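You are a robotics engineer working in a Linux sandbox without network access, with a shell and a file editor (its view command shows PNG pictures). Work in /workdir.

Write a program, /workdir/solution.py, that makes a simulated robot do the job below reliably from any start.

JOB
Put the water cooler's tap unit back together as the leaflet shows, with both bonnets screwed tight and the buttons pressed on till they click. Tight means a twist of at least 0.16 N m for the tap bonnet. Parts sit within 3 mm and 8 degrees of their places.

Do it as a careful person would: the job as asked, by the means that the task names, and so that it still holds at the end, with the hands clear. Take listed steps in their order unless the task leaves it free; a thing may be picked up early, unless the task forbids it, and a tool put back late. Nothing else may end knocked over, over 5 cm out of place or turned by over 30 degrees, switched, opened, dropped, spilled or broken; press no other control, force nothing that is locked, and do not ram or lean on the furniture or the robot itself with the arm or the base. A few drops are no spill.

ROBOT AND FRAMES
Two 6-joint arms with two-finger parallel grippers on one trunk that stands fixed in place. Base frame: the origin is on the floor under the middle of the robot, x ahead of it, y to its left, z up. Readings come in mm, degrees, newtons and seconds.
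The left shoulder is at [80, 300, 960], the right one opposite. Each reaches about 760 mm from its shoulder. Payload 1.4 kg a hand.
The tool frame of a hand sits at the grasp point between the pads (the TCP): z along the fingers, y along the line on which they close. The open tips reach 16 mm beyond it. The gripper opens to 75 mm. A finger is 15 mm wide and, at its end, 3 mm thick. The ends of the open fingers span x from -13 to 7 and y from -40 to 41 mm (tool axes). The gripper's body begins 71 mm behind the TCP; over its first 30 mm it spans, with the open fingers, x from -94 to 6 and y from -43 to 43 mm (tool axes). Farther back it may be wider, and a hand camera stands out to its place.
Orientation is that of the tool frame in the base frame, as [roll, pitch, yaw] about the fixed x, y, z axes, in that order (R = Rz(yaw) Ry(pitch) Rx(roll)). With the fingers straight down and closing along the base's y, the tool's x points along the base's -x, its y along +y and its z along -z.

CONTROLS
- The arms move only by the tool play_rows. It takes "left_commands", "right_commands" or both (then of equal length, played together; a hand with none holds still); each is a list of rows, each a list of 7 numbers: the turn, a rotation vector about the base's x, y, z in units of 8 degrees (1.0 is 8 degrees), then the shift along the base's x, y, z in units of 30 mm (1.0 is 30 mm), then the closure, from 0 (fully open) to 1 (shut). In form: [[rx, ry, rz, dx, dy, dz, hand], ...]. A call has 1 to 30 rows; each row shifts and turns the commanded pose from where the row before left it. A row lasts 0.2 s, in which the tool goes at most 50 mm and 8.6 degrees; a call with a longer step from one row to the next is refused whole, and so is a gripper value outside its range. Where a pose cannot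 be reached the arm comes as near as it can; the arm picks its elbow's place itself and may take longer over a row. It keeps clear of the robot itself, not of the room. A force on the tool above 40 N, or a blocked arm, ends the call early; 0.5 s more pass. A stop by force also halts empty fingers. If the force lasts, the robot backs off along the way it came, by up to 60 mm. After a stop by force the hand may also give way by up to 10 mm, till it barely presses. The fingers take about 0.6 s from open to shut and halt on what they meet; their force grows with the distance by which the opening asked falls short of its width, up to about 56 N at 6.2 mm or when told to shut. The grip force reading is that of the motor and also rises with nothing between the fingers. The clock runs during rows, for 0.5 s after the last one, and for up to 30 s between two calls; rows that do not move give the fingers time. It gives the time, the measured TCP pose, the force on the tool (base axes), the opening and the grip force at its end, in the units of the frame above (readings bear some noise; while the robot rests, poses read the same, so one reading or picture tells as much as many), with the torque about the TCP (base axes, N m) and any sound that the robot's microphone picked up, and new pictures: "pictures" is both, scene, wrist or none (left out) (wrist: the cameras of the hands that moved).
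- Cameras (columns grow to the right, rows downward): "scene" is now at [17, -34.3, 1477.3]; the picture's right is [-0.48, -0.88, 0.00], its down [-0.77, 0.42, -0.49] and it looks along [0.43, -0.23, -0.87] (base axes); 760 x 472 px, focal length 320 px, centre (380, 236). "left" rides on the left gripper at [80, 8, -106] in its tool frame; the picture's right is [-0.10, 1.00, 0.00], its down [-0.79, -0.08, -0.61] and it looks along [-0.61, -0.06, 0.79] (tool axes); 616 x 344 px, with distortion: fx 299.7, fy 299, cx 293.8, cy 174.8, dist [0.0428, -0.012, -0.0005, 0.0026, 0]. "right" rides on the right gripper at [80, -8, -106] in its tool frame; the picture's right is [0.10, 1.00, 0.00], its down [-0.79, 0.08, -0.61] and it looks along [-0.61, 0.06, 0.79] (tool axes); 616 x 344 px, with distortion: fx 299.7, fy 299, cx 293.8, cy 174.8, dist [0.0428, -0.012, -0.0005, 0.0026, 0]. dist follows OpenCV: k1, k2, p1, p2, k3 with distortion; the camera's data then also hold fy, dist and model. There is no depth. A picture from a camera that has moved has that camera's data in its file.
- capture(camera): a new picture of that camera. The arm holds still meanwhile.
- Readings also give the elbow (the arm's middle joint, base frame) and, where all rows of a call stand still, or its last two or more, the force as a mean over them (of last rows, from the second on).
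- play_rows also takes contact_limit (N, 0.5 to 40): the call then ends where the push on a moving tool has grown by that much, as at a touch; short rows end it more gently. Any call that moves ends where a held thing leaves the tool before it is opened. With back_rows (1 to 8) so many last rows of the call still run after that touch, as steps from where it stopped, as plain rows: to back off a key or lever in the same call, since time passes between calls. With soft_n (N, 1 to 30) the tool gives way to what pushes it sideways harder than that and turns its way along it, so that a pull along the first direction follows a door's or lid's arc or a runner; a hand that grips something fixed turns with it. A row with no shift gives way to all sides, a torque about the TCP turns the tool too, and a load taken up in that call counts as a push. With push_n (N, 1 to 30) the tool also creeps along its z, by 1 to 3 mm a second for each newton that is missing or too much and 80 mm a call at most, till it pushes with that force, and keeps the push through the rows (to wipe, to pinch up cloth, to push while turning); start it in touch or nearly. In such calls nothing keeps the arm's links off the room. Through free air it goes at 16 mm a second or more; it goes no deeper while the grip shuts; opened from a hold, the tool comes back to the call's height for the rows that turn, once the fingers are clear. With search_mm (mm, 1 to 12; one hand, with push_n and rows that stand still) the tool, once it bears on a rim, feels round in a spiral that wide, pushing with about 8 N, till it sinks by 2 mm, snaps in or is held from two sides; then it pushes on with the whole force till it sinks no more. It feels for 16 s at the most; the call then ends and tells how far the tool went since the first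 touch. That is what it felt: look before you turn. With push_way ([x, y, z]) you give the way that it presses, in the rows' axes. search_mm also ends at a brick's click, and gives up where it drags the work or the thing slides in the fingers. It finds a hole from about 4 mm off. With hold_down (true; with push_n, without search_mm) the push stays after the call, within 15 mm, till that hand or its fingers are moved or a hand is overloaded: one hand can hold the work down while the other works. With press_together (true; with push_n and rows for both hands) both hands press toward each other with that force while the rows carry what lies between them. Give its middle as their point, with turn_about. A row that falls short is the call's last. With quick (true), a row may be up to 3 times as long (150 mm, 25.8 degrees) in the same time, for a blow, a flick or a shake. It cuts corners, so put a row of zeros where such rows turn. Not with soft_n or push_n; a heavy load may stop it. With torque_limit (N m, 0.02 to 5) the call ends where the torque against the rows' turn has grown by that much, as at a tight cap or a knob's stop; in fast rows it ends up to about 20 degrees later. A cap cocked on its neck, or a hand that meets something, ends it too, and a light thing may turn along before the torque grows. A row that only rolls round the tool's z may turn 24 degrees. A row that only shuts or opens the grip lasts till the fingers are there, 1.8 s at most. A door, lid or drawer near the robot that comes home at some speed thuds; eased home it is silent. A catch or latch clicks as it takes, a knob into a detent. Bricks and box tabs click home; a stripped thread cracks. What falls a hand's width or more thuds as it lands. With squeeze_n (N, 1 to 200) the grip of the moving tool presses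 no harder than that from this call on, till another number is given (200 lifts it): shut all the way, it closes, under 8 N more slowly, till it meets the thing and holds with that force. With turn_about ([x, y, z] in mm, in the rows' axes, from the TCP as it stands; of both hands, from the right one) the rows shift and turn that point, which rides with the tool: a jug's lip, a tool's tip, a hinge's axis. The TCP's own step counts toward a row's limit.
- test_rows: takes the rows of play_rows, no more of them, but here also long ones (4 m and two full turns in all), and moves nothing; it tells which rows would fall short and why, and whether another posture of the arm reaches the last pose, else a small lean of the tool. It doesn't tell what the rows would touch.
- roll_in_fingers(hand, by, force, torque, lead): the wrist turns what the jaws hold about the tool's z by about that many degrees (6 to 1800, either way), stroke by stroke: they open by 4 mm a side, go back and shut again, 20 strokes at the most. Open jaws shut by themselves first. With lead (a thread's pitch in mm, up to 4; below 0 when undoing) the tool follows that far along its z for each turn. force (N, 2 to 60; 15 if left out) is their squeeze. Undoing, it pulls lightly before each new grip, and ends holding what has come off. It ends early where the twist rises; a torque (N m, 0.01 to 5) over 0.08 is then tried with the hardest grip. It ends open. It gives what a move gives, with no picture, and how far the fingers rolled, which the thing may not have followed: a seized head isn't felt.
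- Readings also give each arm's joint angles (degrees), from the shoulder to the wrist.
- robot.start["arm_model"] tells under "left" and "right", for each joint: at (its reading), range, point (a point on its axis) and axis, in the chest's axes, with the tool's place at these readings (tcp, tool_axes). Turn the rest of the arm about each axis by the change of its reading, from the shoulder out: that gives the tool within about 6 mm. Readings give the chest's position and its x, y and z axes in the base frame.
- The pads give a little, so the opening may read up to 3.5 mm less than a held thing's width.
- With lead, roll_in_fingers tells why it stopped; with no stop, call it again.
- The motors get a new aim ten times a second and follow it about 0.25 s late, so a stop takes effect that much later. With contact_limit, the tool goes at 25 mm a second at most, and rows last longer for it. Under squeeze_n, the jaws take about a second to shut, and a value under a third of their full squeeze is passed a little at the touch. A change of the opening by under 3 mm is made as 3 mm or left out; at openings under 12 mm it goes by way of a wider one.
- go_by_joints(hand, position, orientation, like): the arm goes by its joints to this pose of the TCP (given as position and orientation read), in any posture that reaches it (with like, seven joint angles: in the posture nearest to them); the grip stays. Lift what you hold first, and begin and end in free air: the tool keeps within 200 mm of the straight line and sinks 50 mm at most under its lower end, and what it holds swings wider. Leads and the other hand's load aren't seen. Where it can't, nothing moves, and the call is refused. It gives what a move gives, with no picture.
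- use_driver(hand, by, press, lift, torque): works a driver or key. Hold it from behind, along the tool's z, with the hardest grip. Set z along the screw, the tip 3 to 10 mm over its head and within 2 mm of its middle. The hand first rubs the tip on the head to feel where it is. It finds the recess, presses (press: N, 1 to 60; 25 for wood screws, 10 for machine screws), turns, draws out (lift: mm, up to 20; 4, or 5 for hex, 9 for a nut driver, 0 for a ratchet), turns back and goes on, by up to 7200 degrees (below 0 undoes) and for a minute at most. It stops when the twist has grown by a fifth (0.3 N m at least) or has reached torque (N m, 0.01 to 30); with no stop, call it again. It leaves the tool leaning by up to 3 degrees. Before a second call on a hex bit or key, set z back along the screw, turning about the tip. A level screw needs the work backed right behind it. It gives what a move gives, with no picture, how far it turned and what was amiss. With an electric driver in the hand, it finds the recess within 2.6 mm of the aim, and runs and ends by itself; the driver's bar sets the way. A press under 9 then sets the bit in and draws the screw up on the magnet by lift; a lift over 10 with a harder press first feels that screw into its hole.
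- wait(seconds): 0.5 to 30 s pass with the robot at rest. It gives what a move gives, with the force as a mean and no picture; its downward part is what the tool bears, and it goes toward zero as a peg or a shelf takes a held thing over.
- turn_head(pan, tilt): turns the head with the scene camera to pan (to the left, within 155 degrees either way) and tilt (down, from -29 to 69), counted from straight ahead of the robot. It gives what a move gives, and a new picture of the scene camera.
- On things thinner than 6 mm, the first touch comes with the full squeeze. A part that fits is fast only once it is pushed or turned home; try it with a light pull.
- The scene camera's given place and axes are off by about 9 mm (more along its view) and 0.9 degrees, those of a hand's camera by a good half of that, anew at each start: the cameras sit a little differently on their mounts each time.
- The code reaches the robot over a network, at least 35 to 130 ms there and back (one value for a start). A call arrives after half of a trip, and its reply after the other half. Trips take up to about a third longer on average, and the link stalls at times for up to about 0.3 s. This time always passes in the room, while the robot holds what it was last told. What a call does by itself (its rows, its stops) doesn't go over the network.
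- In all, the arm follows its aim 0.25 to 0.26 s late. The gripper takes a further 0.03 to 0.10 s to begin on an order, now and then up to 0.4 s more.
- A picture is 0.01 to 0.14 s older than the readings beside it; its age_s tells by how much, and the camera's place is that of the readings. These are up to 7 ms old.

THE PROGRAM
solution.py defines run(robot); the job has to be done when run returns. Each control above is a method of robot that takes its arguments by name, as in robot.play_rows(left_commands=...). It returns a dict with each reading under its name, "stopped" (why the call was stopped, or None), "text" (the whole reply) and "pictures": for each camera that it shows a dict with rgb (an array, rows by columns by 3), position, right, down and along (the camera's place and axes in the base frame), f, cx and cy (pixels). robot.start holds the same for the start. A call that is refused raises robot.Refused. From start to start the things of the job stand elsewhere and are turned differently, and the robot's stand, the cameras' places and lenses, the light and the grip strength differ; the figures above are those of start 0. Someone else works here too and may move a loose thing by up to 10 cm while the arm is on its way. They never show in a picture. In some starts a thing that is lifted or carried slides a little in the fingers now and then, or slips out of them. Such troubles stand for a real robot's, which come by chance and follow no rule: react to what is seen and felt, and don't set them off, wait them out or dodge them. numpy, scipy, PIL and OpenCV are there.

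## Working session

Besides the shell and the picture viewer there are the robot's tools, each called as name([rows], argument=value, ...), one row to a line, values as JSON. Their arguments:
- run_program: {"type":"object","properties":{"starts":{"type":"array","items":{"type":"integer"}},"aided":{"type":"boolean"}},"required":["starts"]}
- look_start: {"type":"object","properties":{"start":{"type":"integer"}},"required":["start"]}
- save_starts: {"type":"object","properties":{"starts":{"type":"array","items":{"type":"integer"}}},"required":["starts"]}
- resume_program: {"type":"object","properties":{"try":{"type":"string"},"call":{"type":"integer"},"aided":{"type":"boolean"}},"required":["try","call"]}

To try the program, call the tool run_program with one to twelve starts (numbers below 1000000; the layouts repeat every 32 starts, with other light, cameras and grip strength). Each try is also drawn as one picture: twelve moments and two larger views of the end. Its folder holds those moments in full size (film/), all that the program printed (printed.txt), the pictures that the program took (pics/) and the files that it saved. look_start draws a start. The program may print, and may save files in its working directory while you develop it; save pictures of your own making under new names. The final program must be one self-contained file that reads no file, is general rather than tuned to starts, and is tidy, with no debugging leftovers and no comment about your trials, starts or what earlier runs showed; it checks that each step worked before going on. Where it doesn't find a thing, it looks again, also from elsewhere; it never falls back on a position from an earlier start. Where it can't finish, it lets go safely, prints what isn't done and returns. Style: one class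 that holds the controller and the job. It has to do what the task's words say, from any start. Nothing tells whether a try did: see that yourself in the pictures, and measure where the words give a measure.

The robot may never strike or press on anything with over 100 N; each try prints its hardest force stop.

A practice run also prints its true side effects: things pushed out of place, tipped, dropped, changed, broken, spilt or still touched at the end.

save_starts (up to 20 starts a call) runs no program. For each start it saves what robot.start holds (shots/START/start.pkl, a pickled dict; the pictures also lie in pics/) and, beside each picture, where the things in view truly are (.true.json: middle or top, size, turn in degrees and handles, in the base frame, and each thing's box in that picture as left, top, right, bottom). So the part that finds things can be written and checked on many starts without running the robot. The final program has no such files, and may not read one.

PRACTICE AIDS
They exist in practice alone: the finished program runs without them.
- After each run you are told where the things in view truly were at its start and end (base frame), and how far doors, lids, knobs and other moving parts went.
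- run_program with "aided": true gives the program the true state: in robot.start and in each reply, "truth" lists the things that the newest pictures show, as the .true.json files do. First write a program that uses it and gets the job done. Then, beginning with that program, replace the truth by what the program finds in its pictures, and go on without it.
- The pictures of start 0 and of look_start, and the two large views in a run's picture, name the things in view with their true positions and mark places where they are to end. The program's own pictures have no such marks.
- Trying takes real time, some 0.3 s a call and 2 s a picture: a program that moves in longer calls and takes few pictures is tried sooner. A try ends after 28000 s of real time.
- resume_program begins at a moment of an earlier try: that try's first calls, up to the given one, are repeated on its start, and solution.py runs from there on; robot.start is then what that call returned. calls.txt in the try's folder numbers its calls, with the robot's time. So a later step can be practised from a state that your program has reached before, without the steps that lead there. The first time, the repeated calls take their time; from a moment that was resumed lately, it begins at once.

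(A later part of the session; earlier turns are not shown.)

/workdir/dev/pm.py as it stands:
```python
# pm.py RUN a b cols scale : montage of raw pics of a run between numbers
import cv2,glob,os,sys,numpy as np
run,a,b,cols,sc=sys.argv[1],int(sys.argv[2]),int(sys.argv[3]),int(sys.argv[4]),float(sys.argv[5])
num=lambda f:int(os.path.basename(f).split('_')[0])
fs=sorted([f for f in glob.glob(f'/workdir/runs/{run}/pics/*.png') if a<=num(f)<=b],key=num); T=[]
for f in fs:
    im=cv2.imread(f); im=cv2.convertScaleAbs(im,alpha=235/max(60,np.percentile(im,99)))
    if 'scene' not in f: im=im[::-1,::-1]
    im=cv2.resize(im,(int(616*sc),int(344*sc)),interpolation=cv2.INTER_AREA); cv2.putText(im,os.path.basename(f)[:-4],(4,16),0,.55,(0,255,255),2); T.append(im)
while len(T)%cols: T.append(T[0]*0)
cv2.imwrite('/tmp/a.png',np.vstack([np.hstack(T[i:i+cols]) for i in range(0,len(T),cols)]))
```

View /tmp/a.png

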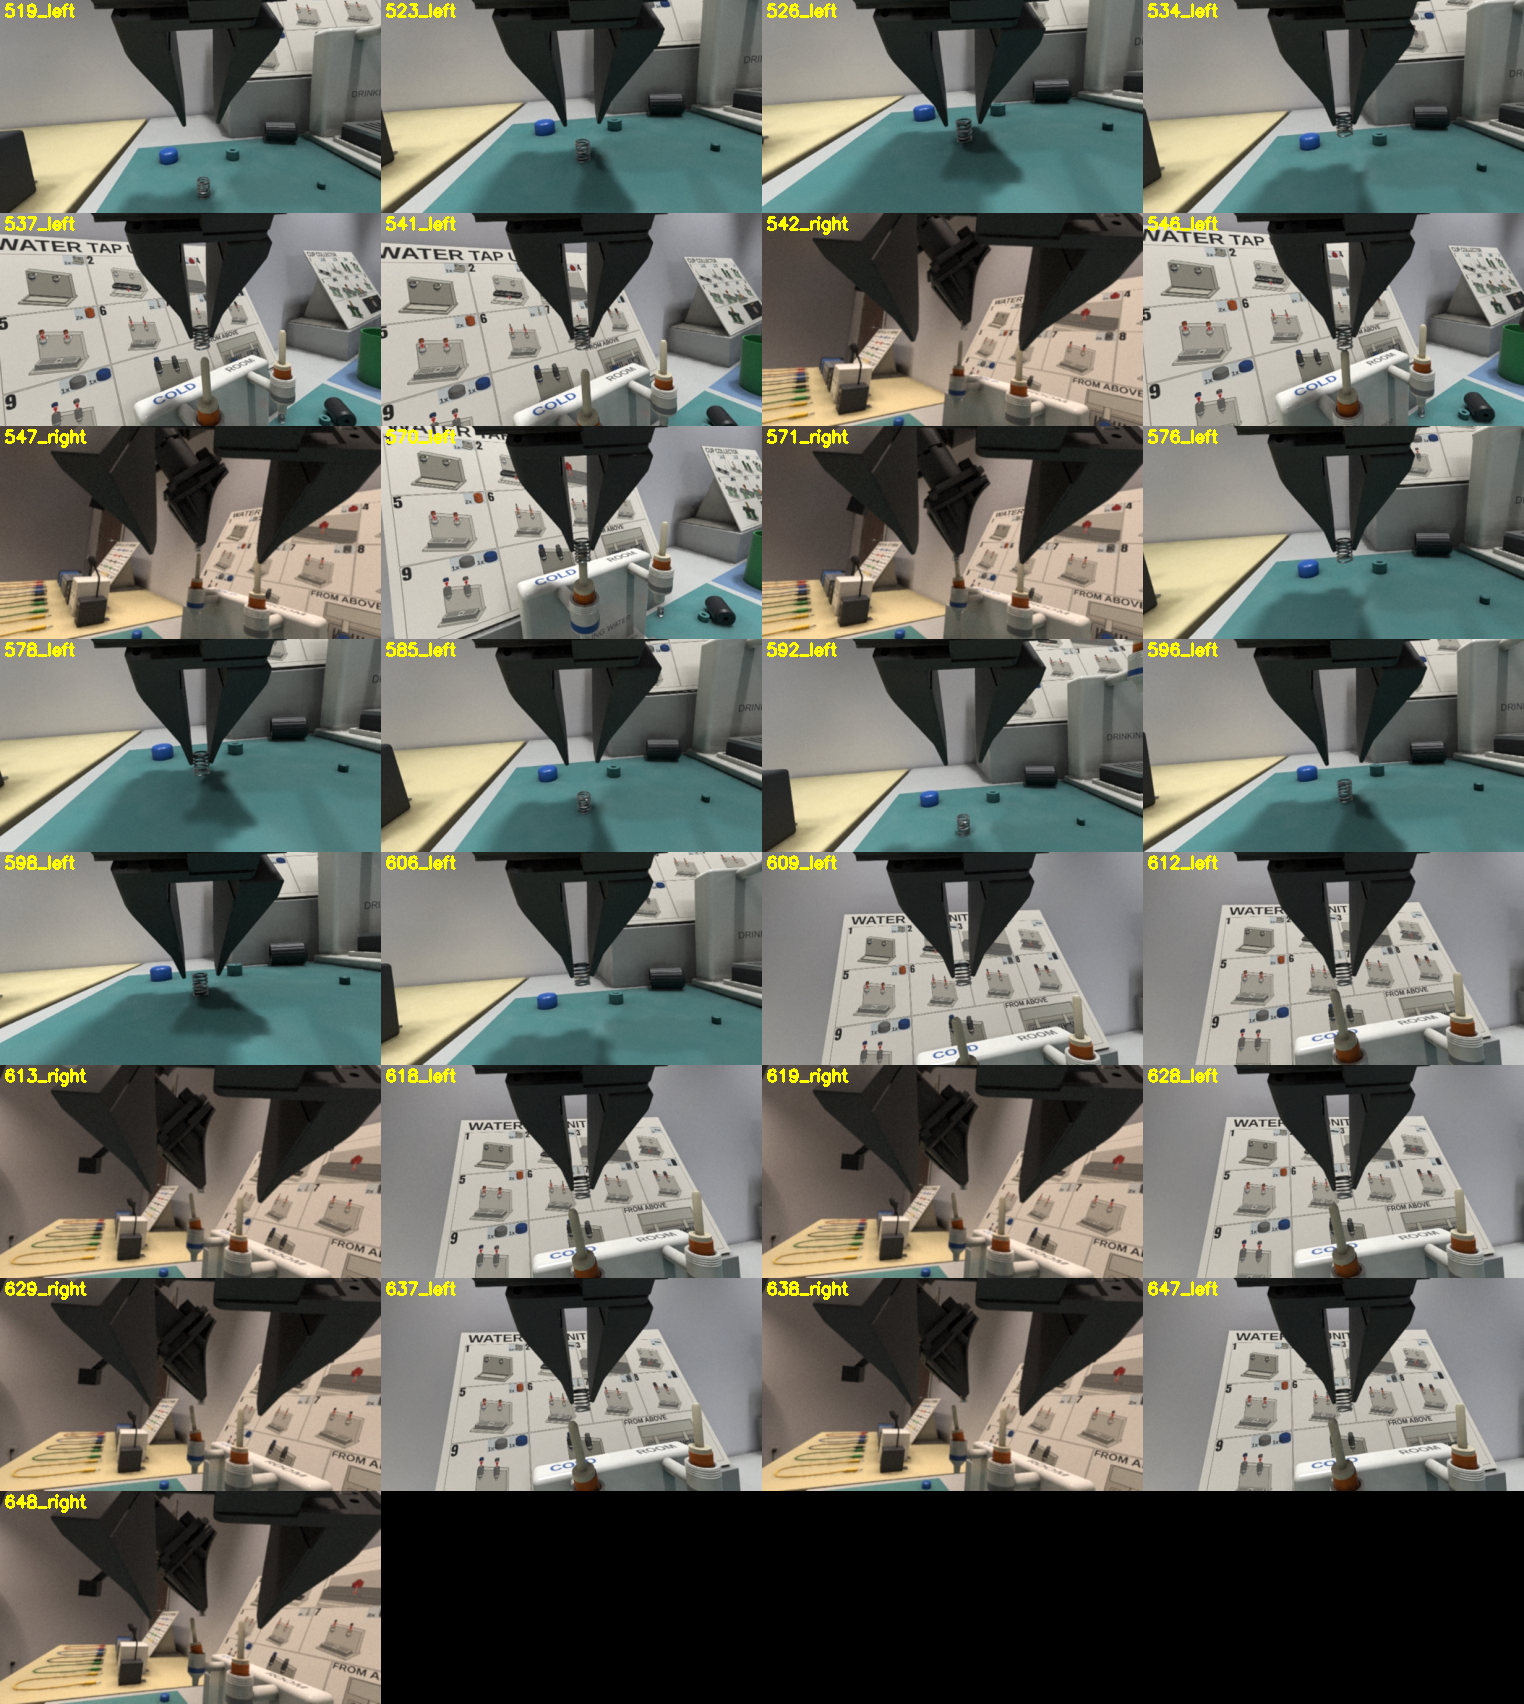

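```bash
cd /workdir; export OMP_NUM_THREADS=1 OPENBLAS_NUM_THREADS=1; rm -f /tmp/a.png; python3 dev/pm.py 051_start514 681 790 4 0.62
```

```text
(no output)
```

View /tmp/a.png

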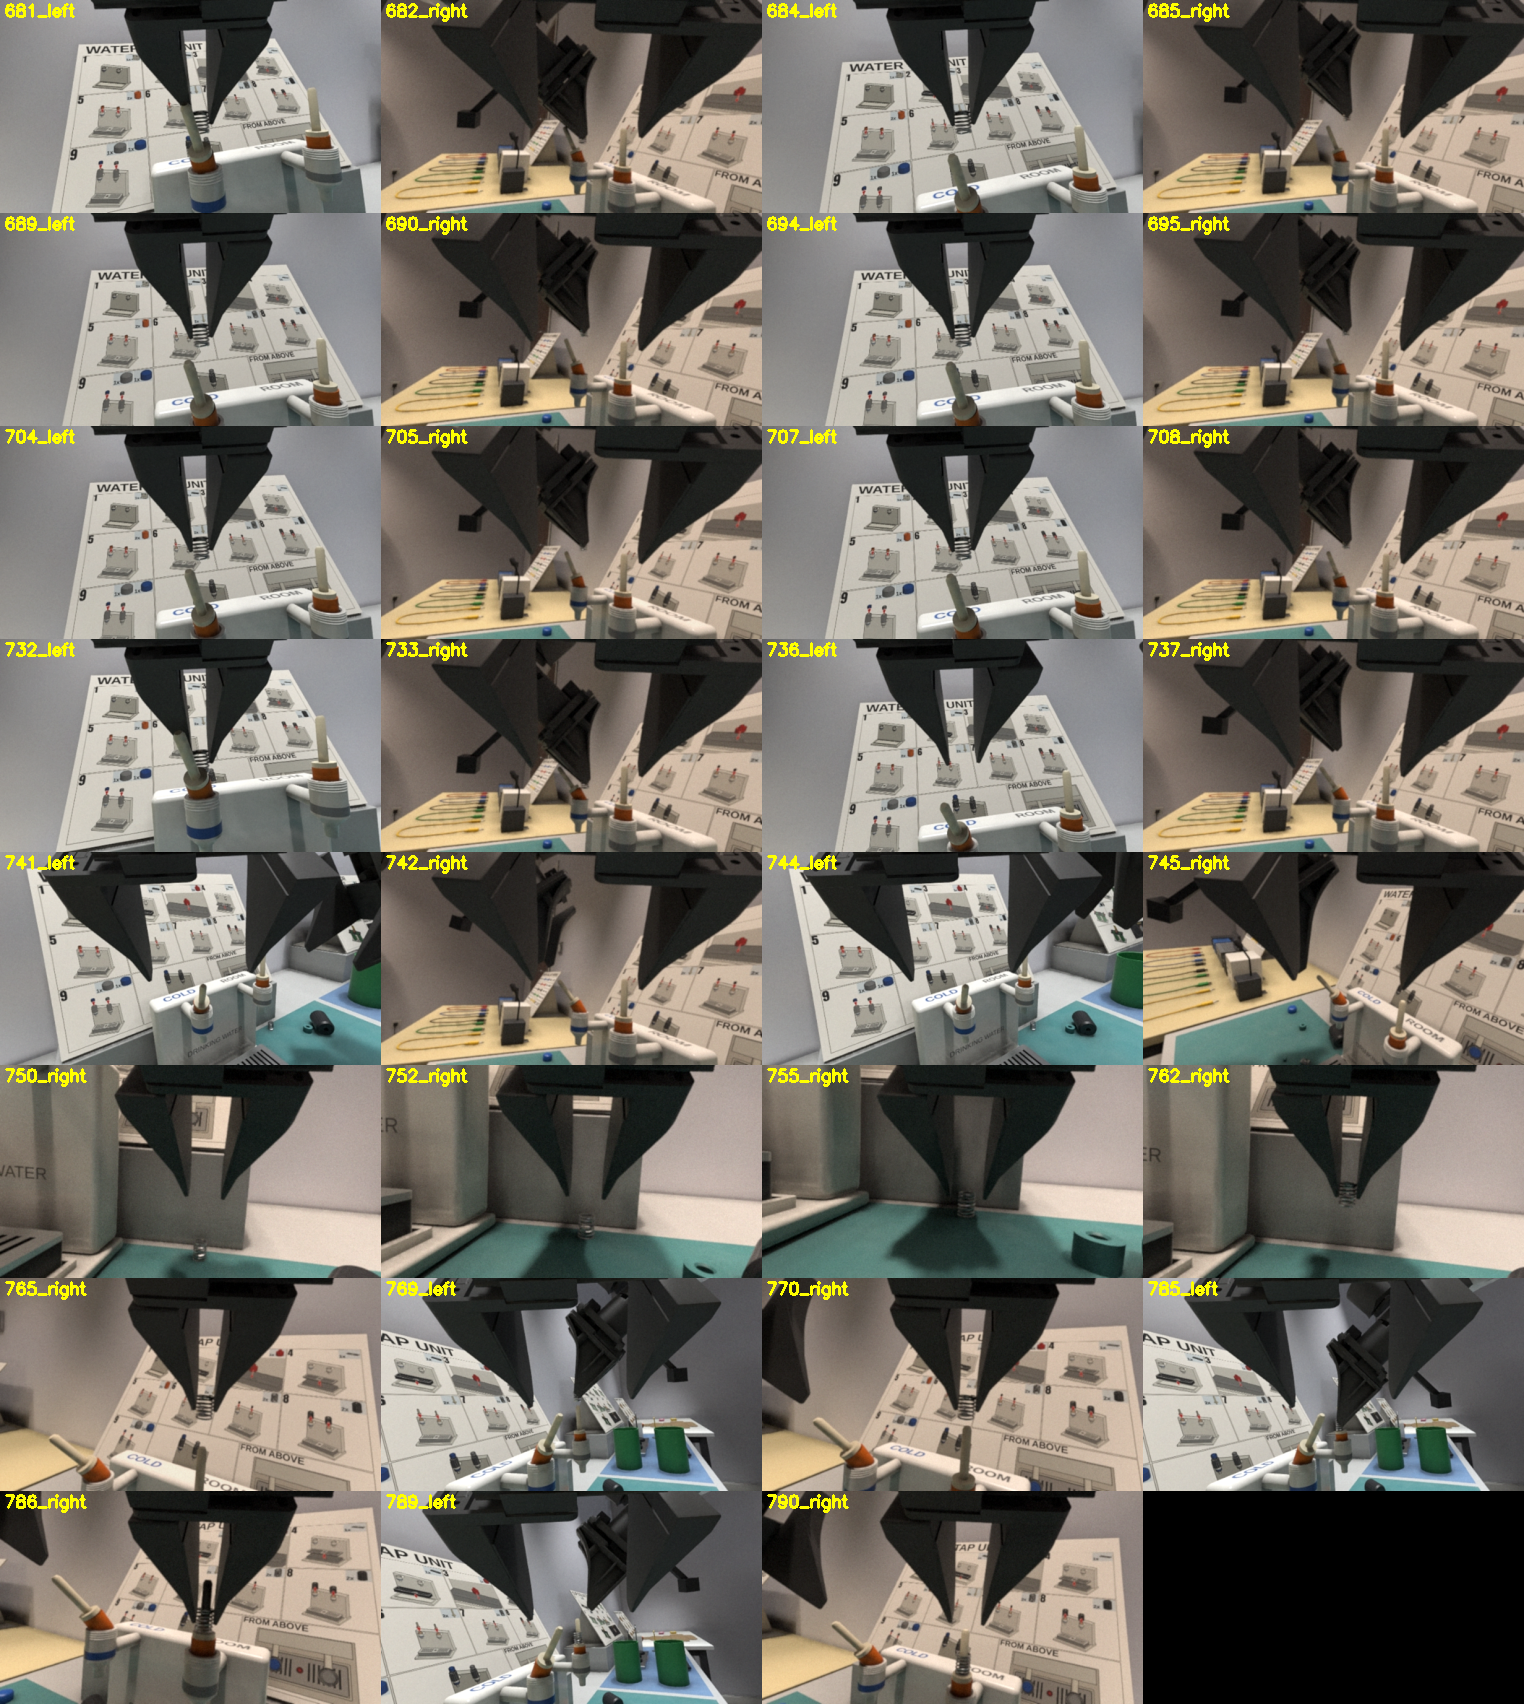

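```bash
cd /workdir; export OMP_NUM_THREADS=1 OPENBLAS_NUM_THREADS=1; rm -f /tmp/a.png; python3 - <<'E'
import cv2,numpy as np
R='runs/051_start514/pics/'
T=[]
for n in ['541_left','546_left','570_left','612_left','542_right','547_right','571_right','613_right']:
    im=cv2.imread(R+n+'.png')[::-1,::-1]; im=cv2.convertScaleAbs(im,alpha=235/max(60,np.percentile(im,99)))
    c=im[130:344,240:420]; c=cv2.resize(c,None,fx=2.4,fy=2.4,interpolation=cv2.INTER_CUBIC); cv2.putText(c,n,(4,16),0,.55,(0,255,255),2); T.append(c)
cv2.imwrite('/tmp/a.png',np.vstack([np.hstack(T[:4]),np.hstack(T[4:])]))
E
sed -n 500,530p runs/051_start514/calls.txt | tr '\n' ';'; cat src/e_plan.py
```

```text
500 804.7 s capture;501 804.9 s capture;502 807.6 s play_rows;503 808.4 s play_rows;504 809.2 s play_rows;505 810.0 s play_rows;506 810.7 s play_rows;507 811.5 s play_rows;508 812.3 s play_rows;509 813.6 s play_rows;510 814.6 s play_rows;511 815.4 s play_rows;512 816.5 s play_rows;513 817.3 s play_rows;514 818.0 s play_rows;515 818.8 s play_rows;516 820.1 s play_rows;517 820.9 s play_rows;518 821.7 s play_rows;519 822.7 s play_rows;520 823.7 s play_rows;521 824.4 s play_rows;522 825.4 s play_rows;523 825.5 s capture;524 825.6 s capture;525 826.7 s play_rows;526 831.9 s play_rows;527 838.9 s play_rows;528 842.0 s play_rows;529 842.1 s capture;530 844.0 s play_rows;
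    # ------------------------------------------------------------ choosing grasps

    def rate_pose(self, hand, frame, opening, obstacles):
        """How much room and reach a tool pose leaves; None where it has too little."""
        joints = backward(self.base(hand), frame)
        spare = self.spare(hand, joints, frame)
        if spare < 2:
            return None
        points = self.hand_points(opening)
        tips = points[:, 3] == 0
        tip = self.clearance(hand, joints, points[tips], obstacles, 4) + self.leeway / 3
        body = self.clearance(hand, joints, points[~tips], obstacles, 14) + self.leeway if tip > 0.5 else 0
        if body < 1:
            return None
        elbow = np.interp(joints[2] / DEG, (24, 38, 55, 142, 160), (11, 2, 0, 0, 9))
        strain = 1.5 * joints[4] ** 2 + 0.5 * joints[5] ** 2 + elbow
        failed = sum(np.abs(frame - tried)[:3, :3].max() < 0.2 and np.linalg.norm(frame - tried) < 25
                     for tried in self.setbacks)
        blind = hidden(MOUNT_PLATE.walls, carry(frame, hand.mount[:3, 3]), carry(frame, [PAD]), 3)[0]
        return tip + 2 * np.sqrt(body) + 1.5 * np.sqrt(min(spare, 16)) - strain - 4 * (failed + blind)

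    def rate_poses(self, hand, frames, opening, obstacles):
        """The ratings of several poses, or None if one of them won't do."""
        ratings = []
        for frame in frames:
            ratings.append(self.rate_pose(hand, frame, opening, obstacles))
            if ratings[-1] is None:
                return None
        return ratings

    @staticmethod
    def backed_off(tool, distance):
        """A tool pose drawn back between straight up and along the fingers."""
        return shift(*distance * unit(Z - tool[:3, 2])) @ tool

    def best_spin(self, hand, poses, hold, opening, rise, obstacles, twist=0):
        """Best of a part's poses for a grasp, with room to come, go and twist: its rating and that pose."""
        rated = [(self.rate_pose(hand, frame @ hold, opening, obstacles), frame)
                 for frame in poses if (frame @ hold)[2, 2] < 0.2]
        for rating, frame in sorted((entry for entry in rated if entry[0] is not None), key=lambda entry: -entry[0]):
            tool = frame @ hold
            steps = (shift(z=rise) @ tool, self.backed_off(tool, 20), self.backed_off(tool, 50),
                     frame @ turn(-Z * twist) @ hold)
            ratings = self.rate_poses(hand, steps, opening, obstacles)
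            if ratings:
                return min(rating, ratings[0] + 1), frame
        return None

    def equal_poses(self, part, frame):
        step = 180 if part.model.radius > 50 else 5 if self.leeway else 10
        return [frame @ turn(Z * spin * DEG) for spin in range(0, 360, step)]

    def ways_to_take(self, part, frame, bank=0):
        """Rating and spun pose by hand and grasp, for a part that lies at frame.

        With bank, the hand may come tipped sideways; the part rights itself between the closing pads.
        """
        ways = {}
        for hand in self.hands:
            obstacles = self.obstacles(hand, [part])
            for number, grasp in enumerate(GRASPS[part.kind]):
                poses = self.equal_poses(part, frame)
                for spun, angle in product(poses, (bank, -bank) if bank else ()):
                    pad, axis = carry(spun @ grasp.hold, PAD), unit(np.cross((spun @ grasp.hold)[:3, 1], Z))
                    poses.append(shift(*pad) @ turn(axis * angle * DEG) @ shift(*-pad) @ spun)
                best = self.best_spin(hand, poses, grasp.hold, grasp.width + 2 * self.gap(), 15, obstacles)
                if best:
                    ways[hand.name, number] = best
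        return ways

    def gap(self):
        return GAP - self.leeway / 3

    def ways_to_seat(self, part, side):
        """The same for its seat. What goes under the taps may be brought with its far side raised."""
        ways, home = {}, self.where(self.unit) @ seat(part.kind, side)
        edge, rise = part.model.corners[part.model.corners[:, 2] < 1, 0].max(), SEATS[part.kind][1] + 5
        for hand in self.hands:
            obstacles = self.obstacles(hand, [part])
            for tilt in TILTS.get(part.kind, (0,)):
                frame = home @ shift(-edge) @ turn(-Y * tilt * DEG) @ shift(edge)
                for number, grasp in enumerate(GRASPS[part.kind]):
                    best = self.best_spin(hand, self.equal_poses(part, frame), grasp.hold, grasp.width + 6, rise,
                                          obstacles, 20 * DEG * (part.kind == 'bonnet'))
                    if best and tilt and self.body_room(hand, best[1] @ grasp.hold, grasp.width + 6, obstacles) < 8:
                        continue
                    if best and best[0] - tilt / 4 > ways.get((hand.name, number), (-99,))[0]:
                        ways[hand.name, number] = best[0] - tilt / 4, best[1]
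        return ways

    def body_room(self, hand, frame, opening, obstacles):
        points = self.hand_points(opening)
        return self.clearance(hand, backward(self.base(hand), frame), points[points[:, 3] > 0], obstacles, 14)

    def best_move(self, part, sources, targets, side=None):
        """The carry that suits both ends best, or None. It ends at a seat, or with no side on the mat."""
        moves = []
        for name, number in sorted(sources.keys() & targets.keys()):
            (first, source), (last, target) = sources[name, number], targets[name, number]
            grasp = GRASPS[part.kind][number]
            moves.append(SimpleNamespace(
                part=part, hand=self.hands[HANDS.index(name)], grasp=grasp, number=number, side=side, guide=None,
                spin=inverse(self.where(part)) @ source, aside=np.eye(4), toe=np.zeros(3), end=0, pull=None,
                target=inverse(self.where(self.mat if side is None else self.unit)) @ target,
                rating=min(first, last) + 0.2 * (first + last) + grasp.merit))
        return max(moves, key=lambda move: move.rating, default=None)

    def free_rests(self, part):
        """Poses in which a part can be laid down on the mat, clear of everything else: a few far apart, then more."""
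        mat, long = self.where(self.mat), part.model.radius > 50
        obstacles = np.array([PLATE_ROOM] + [bounds(self.where(thing), piece.corners) for thing in self.things
                                             if thing.known and thing is not part for piece in thing.model.pieces])
        grid = np.array([[x, y, 8] for x in range(-180, 20, 20) for y in range(-340, 341, 20)], float)
        room = np.minimum(distances(obstacles, carry(mat, grid)).min(0), part.model.radius + 60)
        if part.home is not None:
            yield mat @ part.home
        for spacing, count, offset in ((130, 4, 0), (35, 30 * long, 20)):
            merit = room - 0.08 * np.linalg.norm(carry(mat, grid)[:, :2] - [400, 0], axis=1)
            for _ in range(count):
                spot = grid[merit.argmax()]
                merit[np.linalg.norm(grid - spot, axis=1) < spacing] = -np.inf
                for rest in RESTS[part.kind]:
                    for yaw in range(offset, 180 if long else 360, 45 if long or abs(rest[2, 2]) < 0.9 else 360):
                        frame = mat @ shift(*spot[:2]) @ turn(Z * yaw * DEG) @ rest
                        points = carry(frame, self.skins[part.kind])
                        if points[:, 2].min() < TABLE + 3 and distances(obstacles, points).min() > 12:
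                            yield frame

    def plan_stop(self, hand):
        """A carry that lays down what a hand holds, or None."""
        part, held = hand.held, {(hand.name, hand.move.number): (20, np.eye(4))}
        for self.leeway, frame in product((0, 3), self.free_rests(part)):
            stop = self.best_move(part, held, self.ways_to_take(part, frame))
            if stop:
                return stop
        return None

    def plan_detour(self, part, sources, targets):
        """First carry of a way to the seat over one or two stops on the mat, or None."""
        stops, options = [], []
        for frame in self.free_rests(part):
            ways = self.ways_to_take(part, frame)
            first, last = self.best_move(part, sources, ways), self.best_move(part, ways, targets)
            stops.append((first, ways, last))
            if first and last:
                options.append((min(first.rating, last.rating), first))
            if len(options) > 5 or options and options[-1][0] > 17 - len(stops) / 6:
                break
        if not options:
            for (first, ways, _), (_, others, last) in product(stops, stops):
                between = first and last and self.best_move(part, ways, others)
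                if between:
                    options.append((min(first.rating, between.rating, last.rating), first))
        return max(options, key=lambda option: option[0], default=(0, None))[1]

    def ways_to_hook(self, part, pull):
        """Poses that put one fingertip just over a part's rear edge, from where it can sink and pull."""
        frame, way = self.where(part), unit(pull)
        surface, middle = carry(frame, self.skins[part.kind]), carry(frame, part.model.middle)
        edge = np.r_[(middle + 0.8 * way * ((surface - middle) @ way).min())[:2], surface[:, 2].max()]
        sink = shift(z=-0.15 * np.ptp(surface[:, 2]))
        for hand in self.hands:
            obstacles = self.obstacles(hand, [part])
            for lean, swing, roll, side in product(DRAG_LEANS, range(-45, 46, 5), (-10, 0, 10), (1, -1)):
                axes = tool_axes(azimuth(edge - hand.shoulder) + swing * DEG, lean * DEG, roll * DEG)
                corners = carry(axes, FINGERS[side < 0].pieces[0].corners + side * DRAG_OPENING / 2 * Y)
                tool = pose(axes, edge - corners[corners[:, 2] < corners[:, 2].min() + 0.5].mean(0))
                steps = [shift(*share * pull) @ sink @ tool for share in (0, 0.3, 0.6, 1)] + [self.backed_off(tool, 50)]
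                rating = abs(way @ axes[:3, 1]) < 0.6 and self.rate_poses(hand, steps, DRAG_OPENING, obstacles)
                if rating:
                    yield SimpleNamespace(part=part, hand=hand, pull=pull, sink=sink, rating=min(rating),
                                          hold=inverse(frame) @ shift(z=2) @ tool, tip=carry(inverse(tool), edge))

    def plan_drag(self, part):
        """A way to draw a hemmed-in or far part into the open, or None."""
        frame, things, options = self.where(part), self.obstacles(self.hands[0], [part])[1:], []
        surface = carry(frame, self.skins[part.kind])
        for length, way in product((40, 75), ring(1, 0, 12)):
            room = [distances(things, surface + step * way).min() for step in range(0, length + 1, 5)]
            if min(room) > min(room[0] - 1.5, 4) and room[-1] > 12:
                ratings = [rating for rating, _ in self.ways_to_take(part, shift(*length * way) @ frame).values()]
                options.append((np.mean(sorted(ratings + [0] * 3)[-3:]) - length / 20, length * way))
        for merit, pull in sorted(options, key=lambda option: -option[0]):
            drag = merit > 8 and max(self.ways_to_hook(part, pull), key=lambda drag: drag.rating, default=None)
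            if drag:
                return drag
        return None

    def plan(self, parts, side):
        """The next carry towards getting one of these parts onto its seat. Failing that a drag, or a tight carry."""
        bank, options = BANKS.get(parts[0].kind, 0), []
        for self.leeway, bank, penalty in ((0, 0, 0), (0, bank, 2), (3, bank, 7)):
            targets = self.ways_to_seat(parts[0], side)
            sources = [self.ways_to_take(part, self.where(part), bank) for part in parts]
            moves = [self.best_move(part, ways, targets, side) for part, ways in zip(parts, sources)]
            move = max(filter(None, moves), key=lambda move: move.rating, default=None)
            for part, ways in zip(parts, sources):
                move = move or (ways and self.plan_detour(part, ways, targets))
            if move:
                options.append((move.rating - penalty, self.leeway, move))
                if move.rating > 9:
                    break
            for part, ways in zip(parts, sources):
                hemmed = not options or max((rating for rating, _ in ways.values()), default=0) < 9
                drag = penalty and hemmed and part.parent is self.mat and part.drags < 4 and self.plan_drag(part)
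                if drag:
                    return drag
        for part in parts:
            part.known = bool(options) or part.parent is self.unit
        self.insist(options, f'found no way to grasp the {parts[0].name} and seat it')
        _, self.leeway, move = max(options, key=lambda option: option[0])
        return move

    def plan_strokes(self, part):
        """Hand, grasp and range of spins with which an upright bonnet can be turned farthest."""
        frame, spins, options = shift(*self.where(part)[:3, 3]), np.arange(-120, 121, 5) * DEG, []
        for hand in self.hands:
            obstacles = self.obstacles(hand, [part])
            for grasp in (grasp for grasp in GRASPS[part.kind] if 50 <= grasp.lean <= 80):
                tools = [frame @ turn(Z * spin) @ grasp.hold for spin in spins]
                ratings = np.array([self.rate_pose(hand, tool, STROKE_OPENING, obstacles) or 0 for tool in tools])
                for low, count in product(range(len(spins)), range(4, 19, 2)):
                    span = ratings[low:low + count + 1]
                    if len(span) > count and span.min() > 8:
                        options.append((count + span.min() + grasp.merit, hand, grasp, spins[low + count], spins[low]))
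        self.insist(options, 'found no room to turn the bonnet')
        return max(options, key=lambda option: option[0])[1:]
```

View /tmp/a.png

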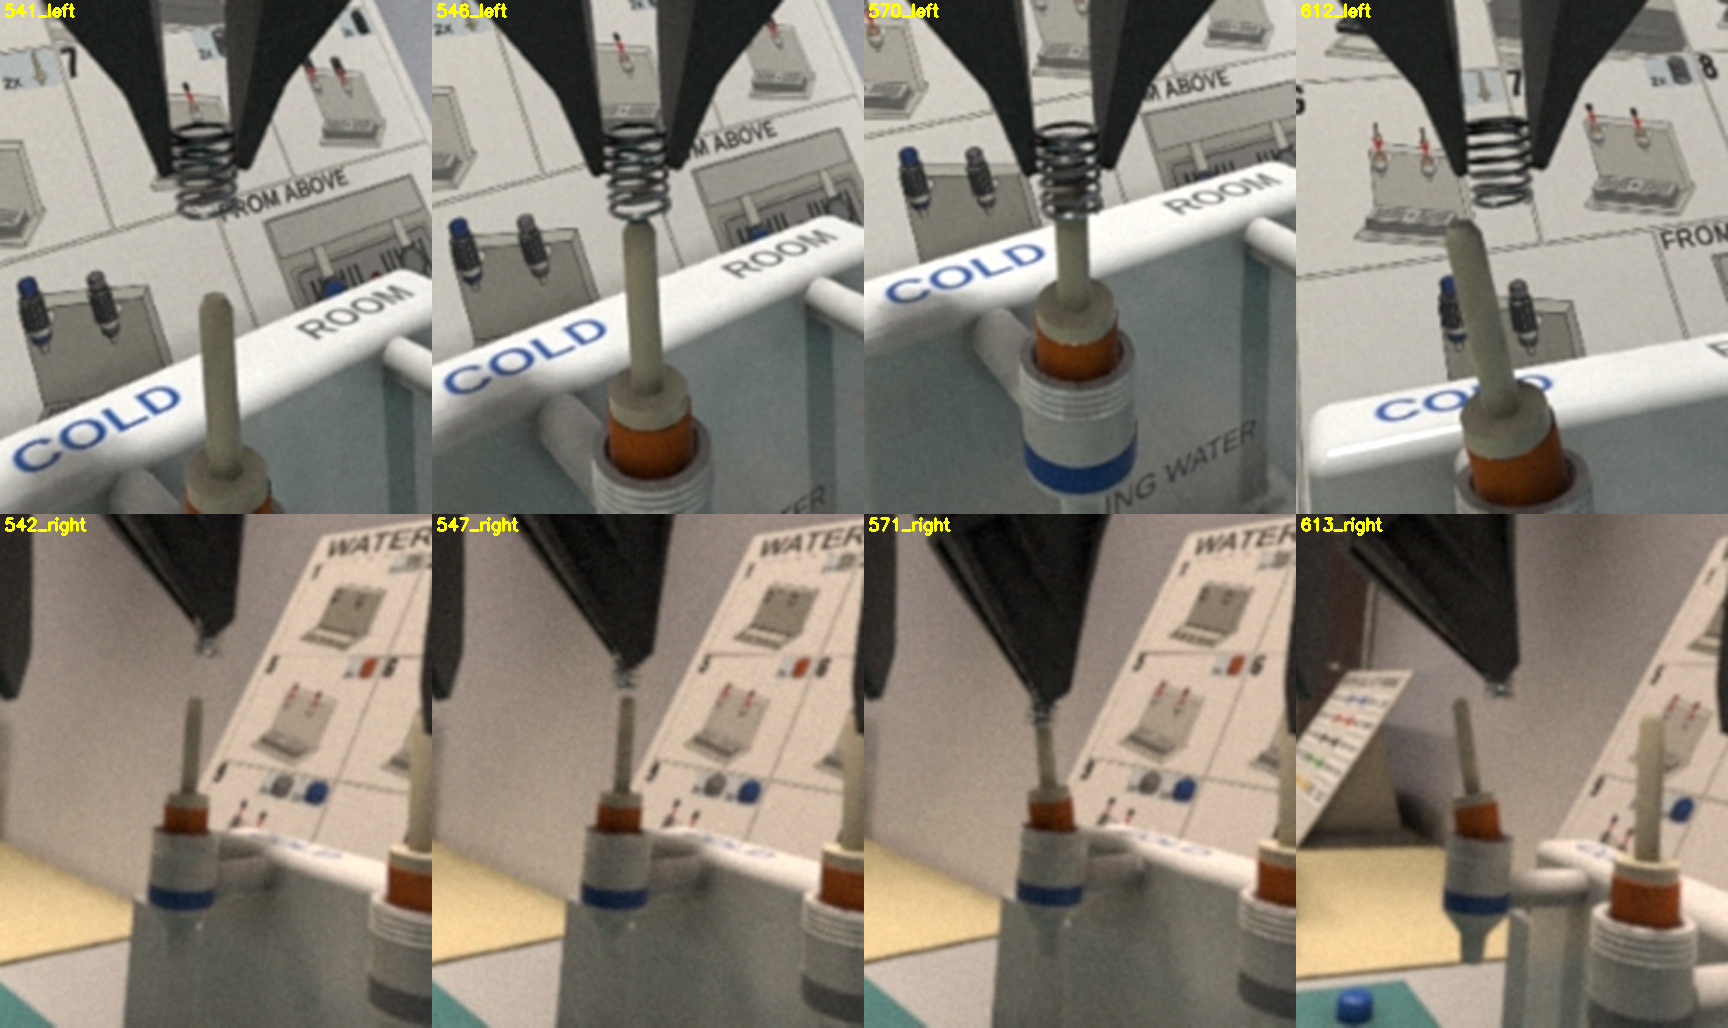

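```bash
cd /workdir; cat src/b_models.py
```

```text
# ---------------------------------------------------------------- models
# A thing's origin is the middle of its foot, z up. The unit's origin is under its pan's middle,
# x towards its back wall.

TAP_SPACING, TAP_TOP, PAN_PLAY = 52.1, 178.0, 0.9


def finger_shape(side):
    outer = np.array([[6.3, 0.6, 15.9], [7.3, 2.2, 12.4], [5.9, 7.7, -9.6], [6.5, 9.7, -17.6],
                      [6.3, 16.3, -32.6], [6.3, 21, -43.6]])
    inner = np.array([[-2.2, 0, 15.6], [-7.4, 0, 12.4], [-20.7, 0.2, -2.6], [-34.7, 1.25, -17.6],
                      [-46.5, 2, -30.6], [-52, 2.6, -35.6]])
    cuts = np.stack([outer, inner, outer * [1, 0, 1] + inner * Y, inner + 2.5 * Y], axis=1)
    blanks = [np.vstack(cuts[:3]), np.vstack(cuts[2:]),
              np.vstack([cuts[5], block((-94, 6.5), (2, 25.5), (-71, -53))])]
    return shape([], [np.vstack([outer[::-1], inner]) * [1, side, 1]], [b * [1, side, 1] for b in blanks])


def unit_shape():
    solids = [soft_block((-48.3, 81.7), (-100, 100), (-20, 12.2), 3.3),
              soft_block((46, 80.2), (-95.3, 95.3), (0, 168.1), 6)]
    lines = [oblong((-29.8, 29.8), (-85.8, 85.8), 17.8), oblong((-33.9, 33.9), (-89.9, 89.9), 17.8)]
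    blanks = []
    for side in (1, -1):
        blanks += [block((30.1 * side, 33.9 * side), (-89.9, 89.9), (12, 17.7)),
                   block((-33.9, 33.9), (86.1 * side, 89.9 * side), (12, 17.7))]
        tap = shift(y=side * TAP_SPACING)
        solids += [carry(tap, lathe((13, 151.9), (13.3, TAP_TOP))),
                   carry(tap, lathe((4.1, 131.9), (6.5, 153), sides=16))]
        lines += [carry(tap, ring(9.3, TAP_TOP)), carry(tap, ring(13.1, 159))]
        blanks.append(carry(tap @ shift(z=160) @ turn(Y * np.pi / 2), lathe((6.5, 12), (6.5, 48), sides=8)))
    return shape(solids, [closed(line) for line in lines], blanks)


def pan_shape():
    walls = [block((-28.3, 28.3), (-84.3, 84.3), (0, 2))]
    for side in (1, -1):
        walls += [block((26.7 * side, 29 * side), (-83.3, 83.3), (0.6, 23.5)),
                  block((-27.3, 27.3), (82.7 * side, 85 * side), (0.6, 23.5))]
    return shape([soft_block((-29, 29), (-85, 85), (0, 24), 0.9, 2.8), lathe((13.1, 3), (13.1, 6.8))],
                 [closed(ring(11.7, 6.8))], walls=walls)


def grille_shape():
    slots = [oblong((-18.9, 18.9), (side * (18 + 9 * k) - 1.85, side * (18 + 9 * k) + 1.85), 9)
             for k in range(7) for side in (1, -1)]
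    lines = [closed(line) for line in [ring(6, 9), oblong((-29.1, 29.1), (-85.2, 85.2), 9, 5.3), *slots]]
    return shape([], lines, [block((-29, 29), (-85, 85), (5, 9), 5.3), block((-25.3, 25.3), (-81.3, 81.3), (0, 5))])


FINGERS = [finger_shape(side) for side in (1, -1)]
PALM = shape([block((-94, 6), (-37, 37), (-91, -66)), block((-87, -1), (-43, 43), (-91, -71)),
              block((-93, -70), (-15, 15), (-109, -91)), lathe((28, -150), (28, -91), sides=12) - 44 * X])
STALK = shape([block((-17, 72), (-12, 12), (-126, -115)),
               np.array([[x, y, z] for x, z in ((80, -103), (98, -118), (85, -134), (67, -120))
                         for y in (-21, 21)], float)])
UNIT = unit_shape()
MAT = shape([], [closed(oblong((-223.5, 91.5), (-380, 380), 0))])
SHAPES = {
    'pan': pan_shape(),
    'float': shape([lathe((10.9, 0), (10.9, 13.6)), lathe((5, 13), (5, 21.2), (3.5, 23.7), sides=16)]),
    'grille': grille_shape(),
    'seal': shape([lathe((7.4, 0), (8.7, 2), (9.05, 21.8))], [closed(ring(3.35, 21.8))]),
    'plunger': shape([lathe((8.55, 11), (8.55, 14.9)), lathe((3.5, 14), (3.5, 50.2), (2.3, 52.9), sides=16),
                      lathe((1.9, 0), (2.9, 2.6), (2.9, 12), sides=16)]),
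    'spring': shape([lathe((5.8, -0.2), (6.35, 1), (6.35, 16), (5.5, 17.3))]),
    'bonnet': shape([lathe((17.3, 0), (17.3, 41.7), (14.7, 46), sides=32)],
                    [closed(ring(14.4, 0)), closed(ring(4.2, 46))]),
    'button': shape([lathe((12.85, 0), (12.8, 13.1), (11.25, 15), (5, 16.7))]),
}

# Balls that cover the arm up to the gripper: joint, centre in that joint's frame, radius.
ARM_BALLS = np.array([[1, 0, 0, z, 48] for z in range(0, 265, 44)]
                     + [[2, -min(z, 60), 0, z, 40] for z in range(35, 246, 35)]
                     + [[3, -50, 0, 35, 38], [3, -55, 0, 74, 42], [4, 0, 0, -5, 42], [4, 0, 0, 30, 30]], float)
MOUNT_PLATE = shape([block((-200, 161), (-403, 403), (800, 864))])
PLATE_ROOM = bounds(np.eye(4), block((-200, 172), (-405, 405), (798, 864)))
HEAD_POST = block((-60, 60), (-45, 45), (860, 1500))
TABLE_TOP = block((-260, 400), (-1500, 1500), (-60, 0))
# Kept clear, in the mat's frame: the wall, the leaflet and its stand, the next workplaces.
SURROUNDINGS = [(np.eye(4), block((285, 400), (-1500, 1500), (0, 900))),
                (np.eye(4), block((99, 300), (-223, 223), (0, 100))),
                (shift(100, 0, 100) @ turn(Y * 35 * DEG), block((0, 120), (-213, 213), (0, 330))),
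                (np.eye(4), block((-110, 30), (458, 1200), (0, 205))),
                (np.eye(4), block((-420, -110), (488, 1200), (0, 15))),
                (np.eye(4), block((30, 300), (600, 1200), (0, 400))),
                (np.eye(4), block((-230, 100), (-1200, -595), (0, 175))),
                (np.eye(4), block((92, 300), (-1200, -550), (0, 400)))]
SURROUNDINGS += [(shift(x, -495), lathe((48, 0), (48, 132))) for x in (-136, 8)]
# Sockets, pegs and rails that belong to the mat.
SURROUNDINGS += [(shift(26, y), lathe((8, 0), (8, 12))) for y in (-235, 235)]
SURROUNDINGS += [(shift(-52, y), lathe((4, 0), (4, 6))) for y in (-166, 166)]
SURROUNDINGS += [(shift(0, y), block((-200, -117), (-4, 4), (0, 10))) for y in (-55, -156)]


def arm_balls(frames):
    joints = frames[ARM_BALLS[:, 0].astype(int)]
    return np.einsum('nab,nb->na', joints[:, :3, :3], ARM_BALLS[:, 1:4]) + joints[:, :3, 3]


# The joints read wrong by about this much, but such that the tool's place is right in one posture.
JOINT_ERROR = np.array([0.6, 1.0, 0.7, 3.5, 2.5, 2.5]) * DEG
TRUED_POSTURE = np.array([0, 20, 85, 75, 0, 0]) * DEG
HAND_MASS_CENTRE = np.array([-44, 0, -110])
FLEX = np.array([0, 0, 0, 0.007, 0.007, 0.007]) * DEG
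DRIFT = np.array([0.12, 0.12, 0.12, 0.25, 0.3, 0.25]) * DEG
STIFFNESS = np.array([80, 80, 80, 10, 10, 10]) * 1000.0
FRICTION = np.array([0.22, 0.55, 0.45, 0.36, 0.3, 0.3]) * DEG
# How far each joint moves the hand per radian, and the room that a way should leave, or else may.
ARM_SWEEP = np.array([750, 750, 500, 250, 200, 320])
ROOMS = (22, 11, 5)
# Free play to either side, which the arm's weight takes up in all but the first joint.
BACKLASH = np.array([0.135, 0.03, 0, 0, 0, 0]) * DEG


def grasp(spot, lean, width, spin=0.0, depth=11.0, merit=0.0):
    """Tool pose in a part's frame, leant by lean degrees, with the fingers reaching down to spot."""
    frame = tool_axes(spin * DEG, lean * DEG) @ shift(z=-depth)
    frame[:3, 3] += np.array(spot) - Z * carry(frame, FINGERS[0].pieces[0].corners)[:, 2].min()
    return SimpleNamespace(hold=frame, width=width, lean=lean, merit=merit)


def round_grasps(low, width, leans, best):
    return [grasp((0, 0, low), lean, width, merit=-abs(lean - best) / 10) for lean in leans]


def crosswise_grasps(height, width, beyond, leans):
    """Grasps of a lying round part at a height on its axis, with the fingertips so far beyond that axis."""
    grasps = []
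    for lean in leans:
        frame, way = tool_axes(0, lean * DEG) @ shift(z=-11), np.sign(lean)
        corners = carry(frame, FINGERS[0].pieces[0].corners)
        depths = way * corners[:, 0]
        level = corners[depths > depths.max() - 2, 2].mean()
        grasps.append(SimpleNamespace(hold=shift(way * (beyond - depths.max()), 0, height - level / 2) @ frame,
                                      width=width, lean=lean, merit=-4))
    return grasps


def endwise_grasps(length, depths):
    """Grasps of a lying part by its two ends."""
    return [SimpleNamespace(hold=shift(z=length / 2) @ turn(X * side * np.pi / 2) @ shift(z=-depth),
                            width=length, lean=0, merit=-depth / 2) for side in (1, -1) for depth in depths]


FROM_TOP, FROM_FOOT = (35, 50, 65, 90, -50, -70, -90), (115, 140, -105, -120, -135, -147)
LEANS = (-20, 0, 15, 25, 35, 42, 48, 53)
SIDE_LEANS = (-52, -45, -35, -20, 0, 20, 35, 45, 52)
GRASPS = {
    'pan': [grasp((x, 83.8, 12), lean, 2.3)
            for x, leans in ((-12, SIDE_LEANS[3:6]), (-4, SIDE_LEANS[4:])) for lean in leans]
    + [grasp((-27.8, y, 12), lean, 2.3, 90) for y in (-61, -40, 0, 40) for lean in SIDE_LEANS[2 + (y > -50):]]
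    + [grasp((-27.8, 63, 12), lean, 2.3, 90) for lean in SIDE_LEANS[4:8]],
    'float': round_grasps(14.5, 10, LEANS, 50) + crosswise_grasps(8, 21.8, 7, FROM_TOP + FROM_FOOT),
    'grille': [grasp((0, y, 5.9), lean, 58, 90) for y in (0, 30, 55, 73) for lean in SIDE_LEANS],
    'seal': round_grasps(14.5, 18, LEANS, 40) + crosswise_grasps(18, 18, 6, FROM_TOP)
    + crosswise_grasps(6, 17.6, 6, FROM_FOOT) + endwise_grasps(21.8, (12,)),
    'plunger': round_grasps(32, 7, LEANS + (65,), 40) + crosswise_grasps(34, 7, 4, FROM_TOP + FROM_FOOT[:2])
    + crosswise_grasps(13, 17.1, 6.5, FROM_FOOT[2:]),
    'spring': round_grasps(6, 12.7, LEANS, 40) + crosswise_grasps(10, 12.7, 4.8, FROM_TOP + FROM_FOOT)
    + endwise_grasps(17.4, (14,)),
    'bonnet': [grasp((0, 0, 18), lean, 34.6, depth=7, merit=-abs(lean - 70) / 20)
               for lean in (*range(40, 141, 10), *range(-140, -39, 10))] + endwise_grasps(46, (8, 15))
    + crosswise_grasps(12, 34.6, 9, FROM_FOOT[2:]),
    'button': round_grasps(3, 25.6, LEANS, 40) + round_grasps(7, 25.6, (56,), 20)
    + crosswise_grasps(8, 25.6, 7, FROM_TOP) + crosswise_grasps(4, 25.6, 7, FROM_FOOT) + endwise_grasps(16.7, (10,)),
}
# Height of each part's foot in the unit, and how far it sinks from first touch to there.
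SEATS = {'pan': (12.2, 6), 'float': (16.2, 3), 'grille': (31, 6), 'seal': (166, 12), 'plunger': (177, 11),
         'spring': (192, 38), 'bonnet': (169, 62), 'button': (221.3, 9)}
# The middle of the pads in the tool's frame.
PAD = np.array([0, 0, 11.0])
# How far a part may be tilted on its way under the taps, how far the hand may bank to take it, and the grip (N).
TILTS = {'pan': (10, 14, 18, 23), 'float': (9, 13, 17), 'grille': (10, 14, 18, 23)}
BANKS = {'float': 10, 'grille': 3.5, 'seal': 10, 'plunger': 8, 'spring': 10, 'bonnet': 8, 'button': 12}
SQUEEZE = {'pan': 200, 'float': 20, 'grille': 200, 'seal': 20, 'plunger': 25, 'spring': 12, 'bonnet': 200,
           'button': 200}


def resting(kind, tilt, lift=0.0):
    """Pose of a part that lies over the origin with its axis tilted by so many degrees."""
    frame = turn(Y * tilt * DEG) @ shift(*-SHAPES[kind].middle)
    return shift(z=lift - carry(frame, SHAPES[kind].corners)[:, 2].min()) @ frame


# How the parts are laid out, then how else they can come to lie.
RESTS = {'pan': [resting('pan', 0)],
         'float': [resting('float', tilt) for tilt in (0, 90, 125)],
         'grille': [resting('grille', 0, 10), resting('grille', 0)],
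         'seal': [resting('seal', tilt) for tilt in (0, 90, 180)],
         'plunger': [resting('plunger', tilt) for tilt in (0, 98)],
         'spring': [resting('spring', tilt) for tilt in (0, 90)],
         'bonnet': [resting('bonnet', tilt) for tilt in (90, 0, 180)],
         'button': [resting('button', tilt) for tilt in (0, 90, 180)]}
# Colours as logarithms against the mat's (brightness, red, blue), and how far the hues may stray.
COLOURS = {'pan': (-1.12, 0.37, -0.15, 0.13), 'float': (-0.66, 1.6, -0.95, 0.3), 'grille': (0.28, 0.36, -0.18, 0.13),
           'seal': (-0.74, 0.97, -1.33, 0.28), 'plunger': (0.18, 0.38, -0.32, 0.14),
           'spring': (-0.18, 0.26, -0.11, 0.14), 'bonnet': (-0.88, 0.33, -0.14, 0.13),
           'blue button': (-0.24, -0.1, 0.58, 0.2), 'grey button': (0.24, 0.35, -0.16, 0.11)}
PARTS = ('blue button', 'seal', 'seal', 'float', 'grille', 'pan', 'bonnet', 'bonnet', 'plunger', 'plunger',
         'grey button', 'spring', 'spring')
ALIKE_AT_BOTH_ENDS = ('seal', 'bonnet', 'button')

# In the mat's frame: the table's front edge, the cells that are searched, and the places to look at.
TABLE_EDGE = -238.0
CELL = 2.0
CHART = np.dstack(np.broadcast_arrays(*np.mgrid[-270:270:CELL, -560:560:CELL], 14.0))
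SURVEY_SPOTS = [(-150, 120), (-140, 330), (80, 300), (20, 170)]
SPARE_SPOTS = [(-60, 0), (-200, 0), (-200, 250), (-60, 400), (-60, 250), (150, 330), (40, 130),
               (110, 470), (-190, 440)]


def chart_cell(point):
    return tuple(((point - CHART[0, 0])[:2] / CELL).astype(int).clip(0, np.array(CHART.shape[:2]) - 1))


# The leaflet's steps: the part and its tap (1 is cold, on the left; 0 is the drip tray).
STEPS = [('pan', 0), ('float', 0), ('grille', 0), *product(('seal', 'plunger', 'spring', 'bonnet'), (1, -1)),
         ('blue button', 1), ('grey button', -1)]
# What each part rests on or slides over.
GUIDES = {'float': 'pan', 'grille': 'pan', 'spring': 'plunger', 'bonnet': 'plunger', 'button': 'plunger'}
# The fingers' room to either side of a part, their opening between strokes and for a drag, and a drag's leans.
GAP = 5.0
STROKE_OPENING = 48.0
DRAG_OPENING = 44.0
DRAG_LEANS = (0, 20, 35, 45, 52, 55, 58, 61)


def seat(kind, side):
    """A part's final pose in the unit's frame."""
    return shift(0, side * TAP_SPACING, SEATS[kind][0])


# A tray part enters so far behind, inward of and above its place, and is then drawn forward in steps.
ENTRIES = {'pan': (3, 3, 0), 'float': (0.8, 0, -1.7), 'grille': (0.9, 2.6, 1.2)}
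TUCKS = {'pan': 1.7, 'float': 0.7, 'grille': 1.4}
# Height over its seat at which a part has entered, the offsets that feel for the way in, and the pushes after (N).
ENTERED = {'pan': 2.8, 'float': 1.6, 'grille': 3, 'seal': 10.6, 'plunger': 8, 'spring': 3, 'bonnet': 5.6, 'button': 4}
FEELS = [(0, 0), (-1.5, 0), (0, 1.3), (1.5, 0), (0, -1.3), (-3, 0), (-1.5, 1.8), (1.5, 1.8), (3, 0), (1.5, -1.8),
         (-1.5, -1.8), (0, 0)]
PRESSES = {'seal': (6, 10), 'plunger': (6,), 'bonnet': (4,), 'button': (7, 11, 14, 17)}
# How far above and behind its place a part may be let go, and how far off it may then sit (sideways, up, tilt).
HOME = {'pan': (3.5, 2), 'float': (2, 1.6), 'grille': (4, 3), 'seal': (3, 4), 'plunger': (3, 4), 'spring': (6, 6),
        'bonnet': (7.7, 4)}
SITS = {'pan': (2.8, 1.8, 3), 'float': (2.8, 1.6, 6), 'grille': (2.8, 1.8, 3), 'seal': (3, 3, 12), 'plunger': (3, 3, 8),
        'spring': (4, 4, 15), 'button': (3, 3, 9)}
```

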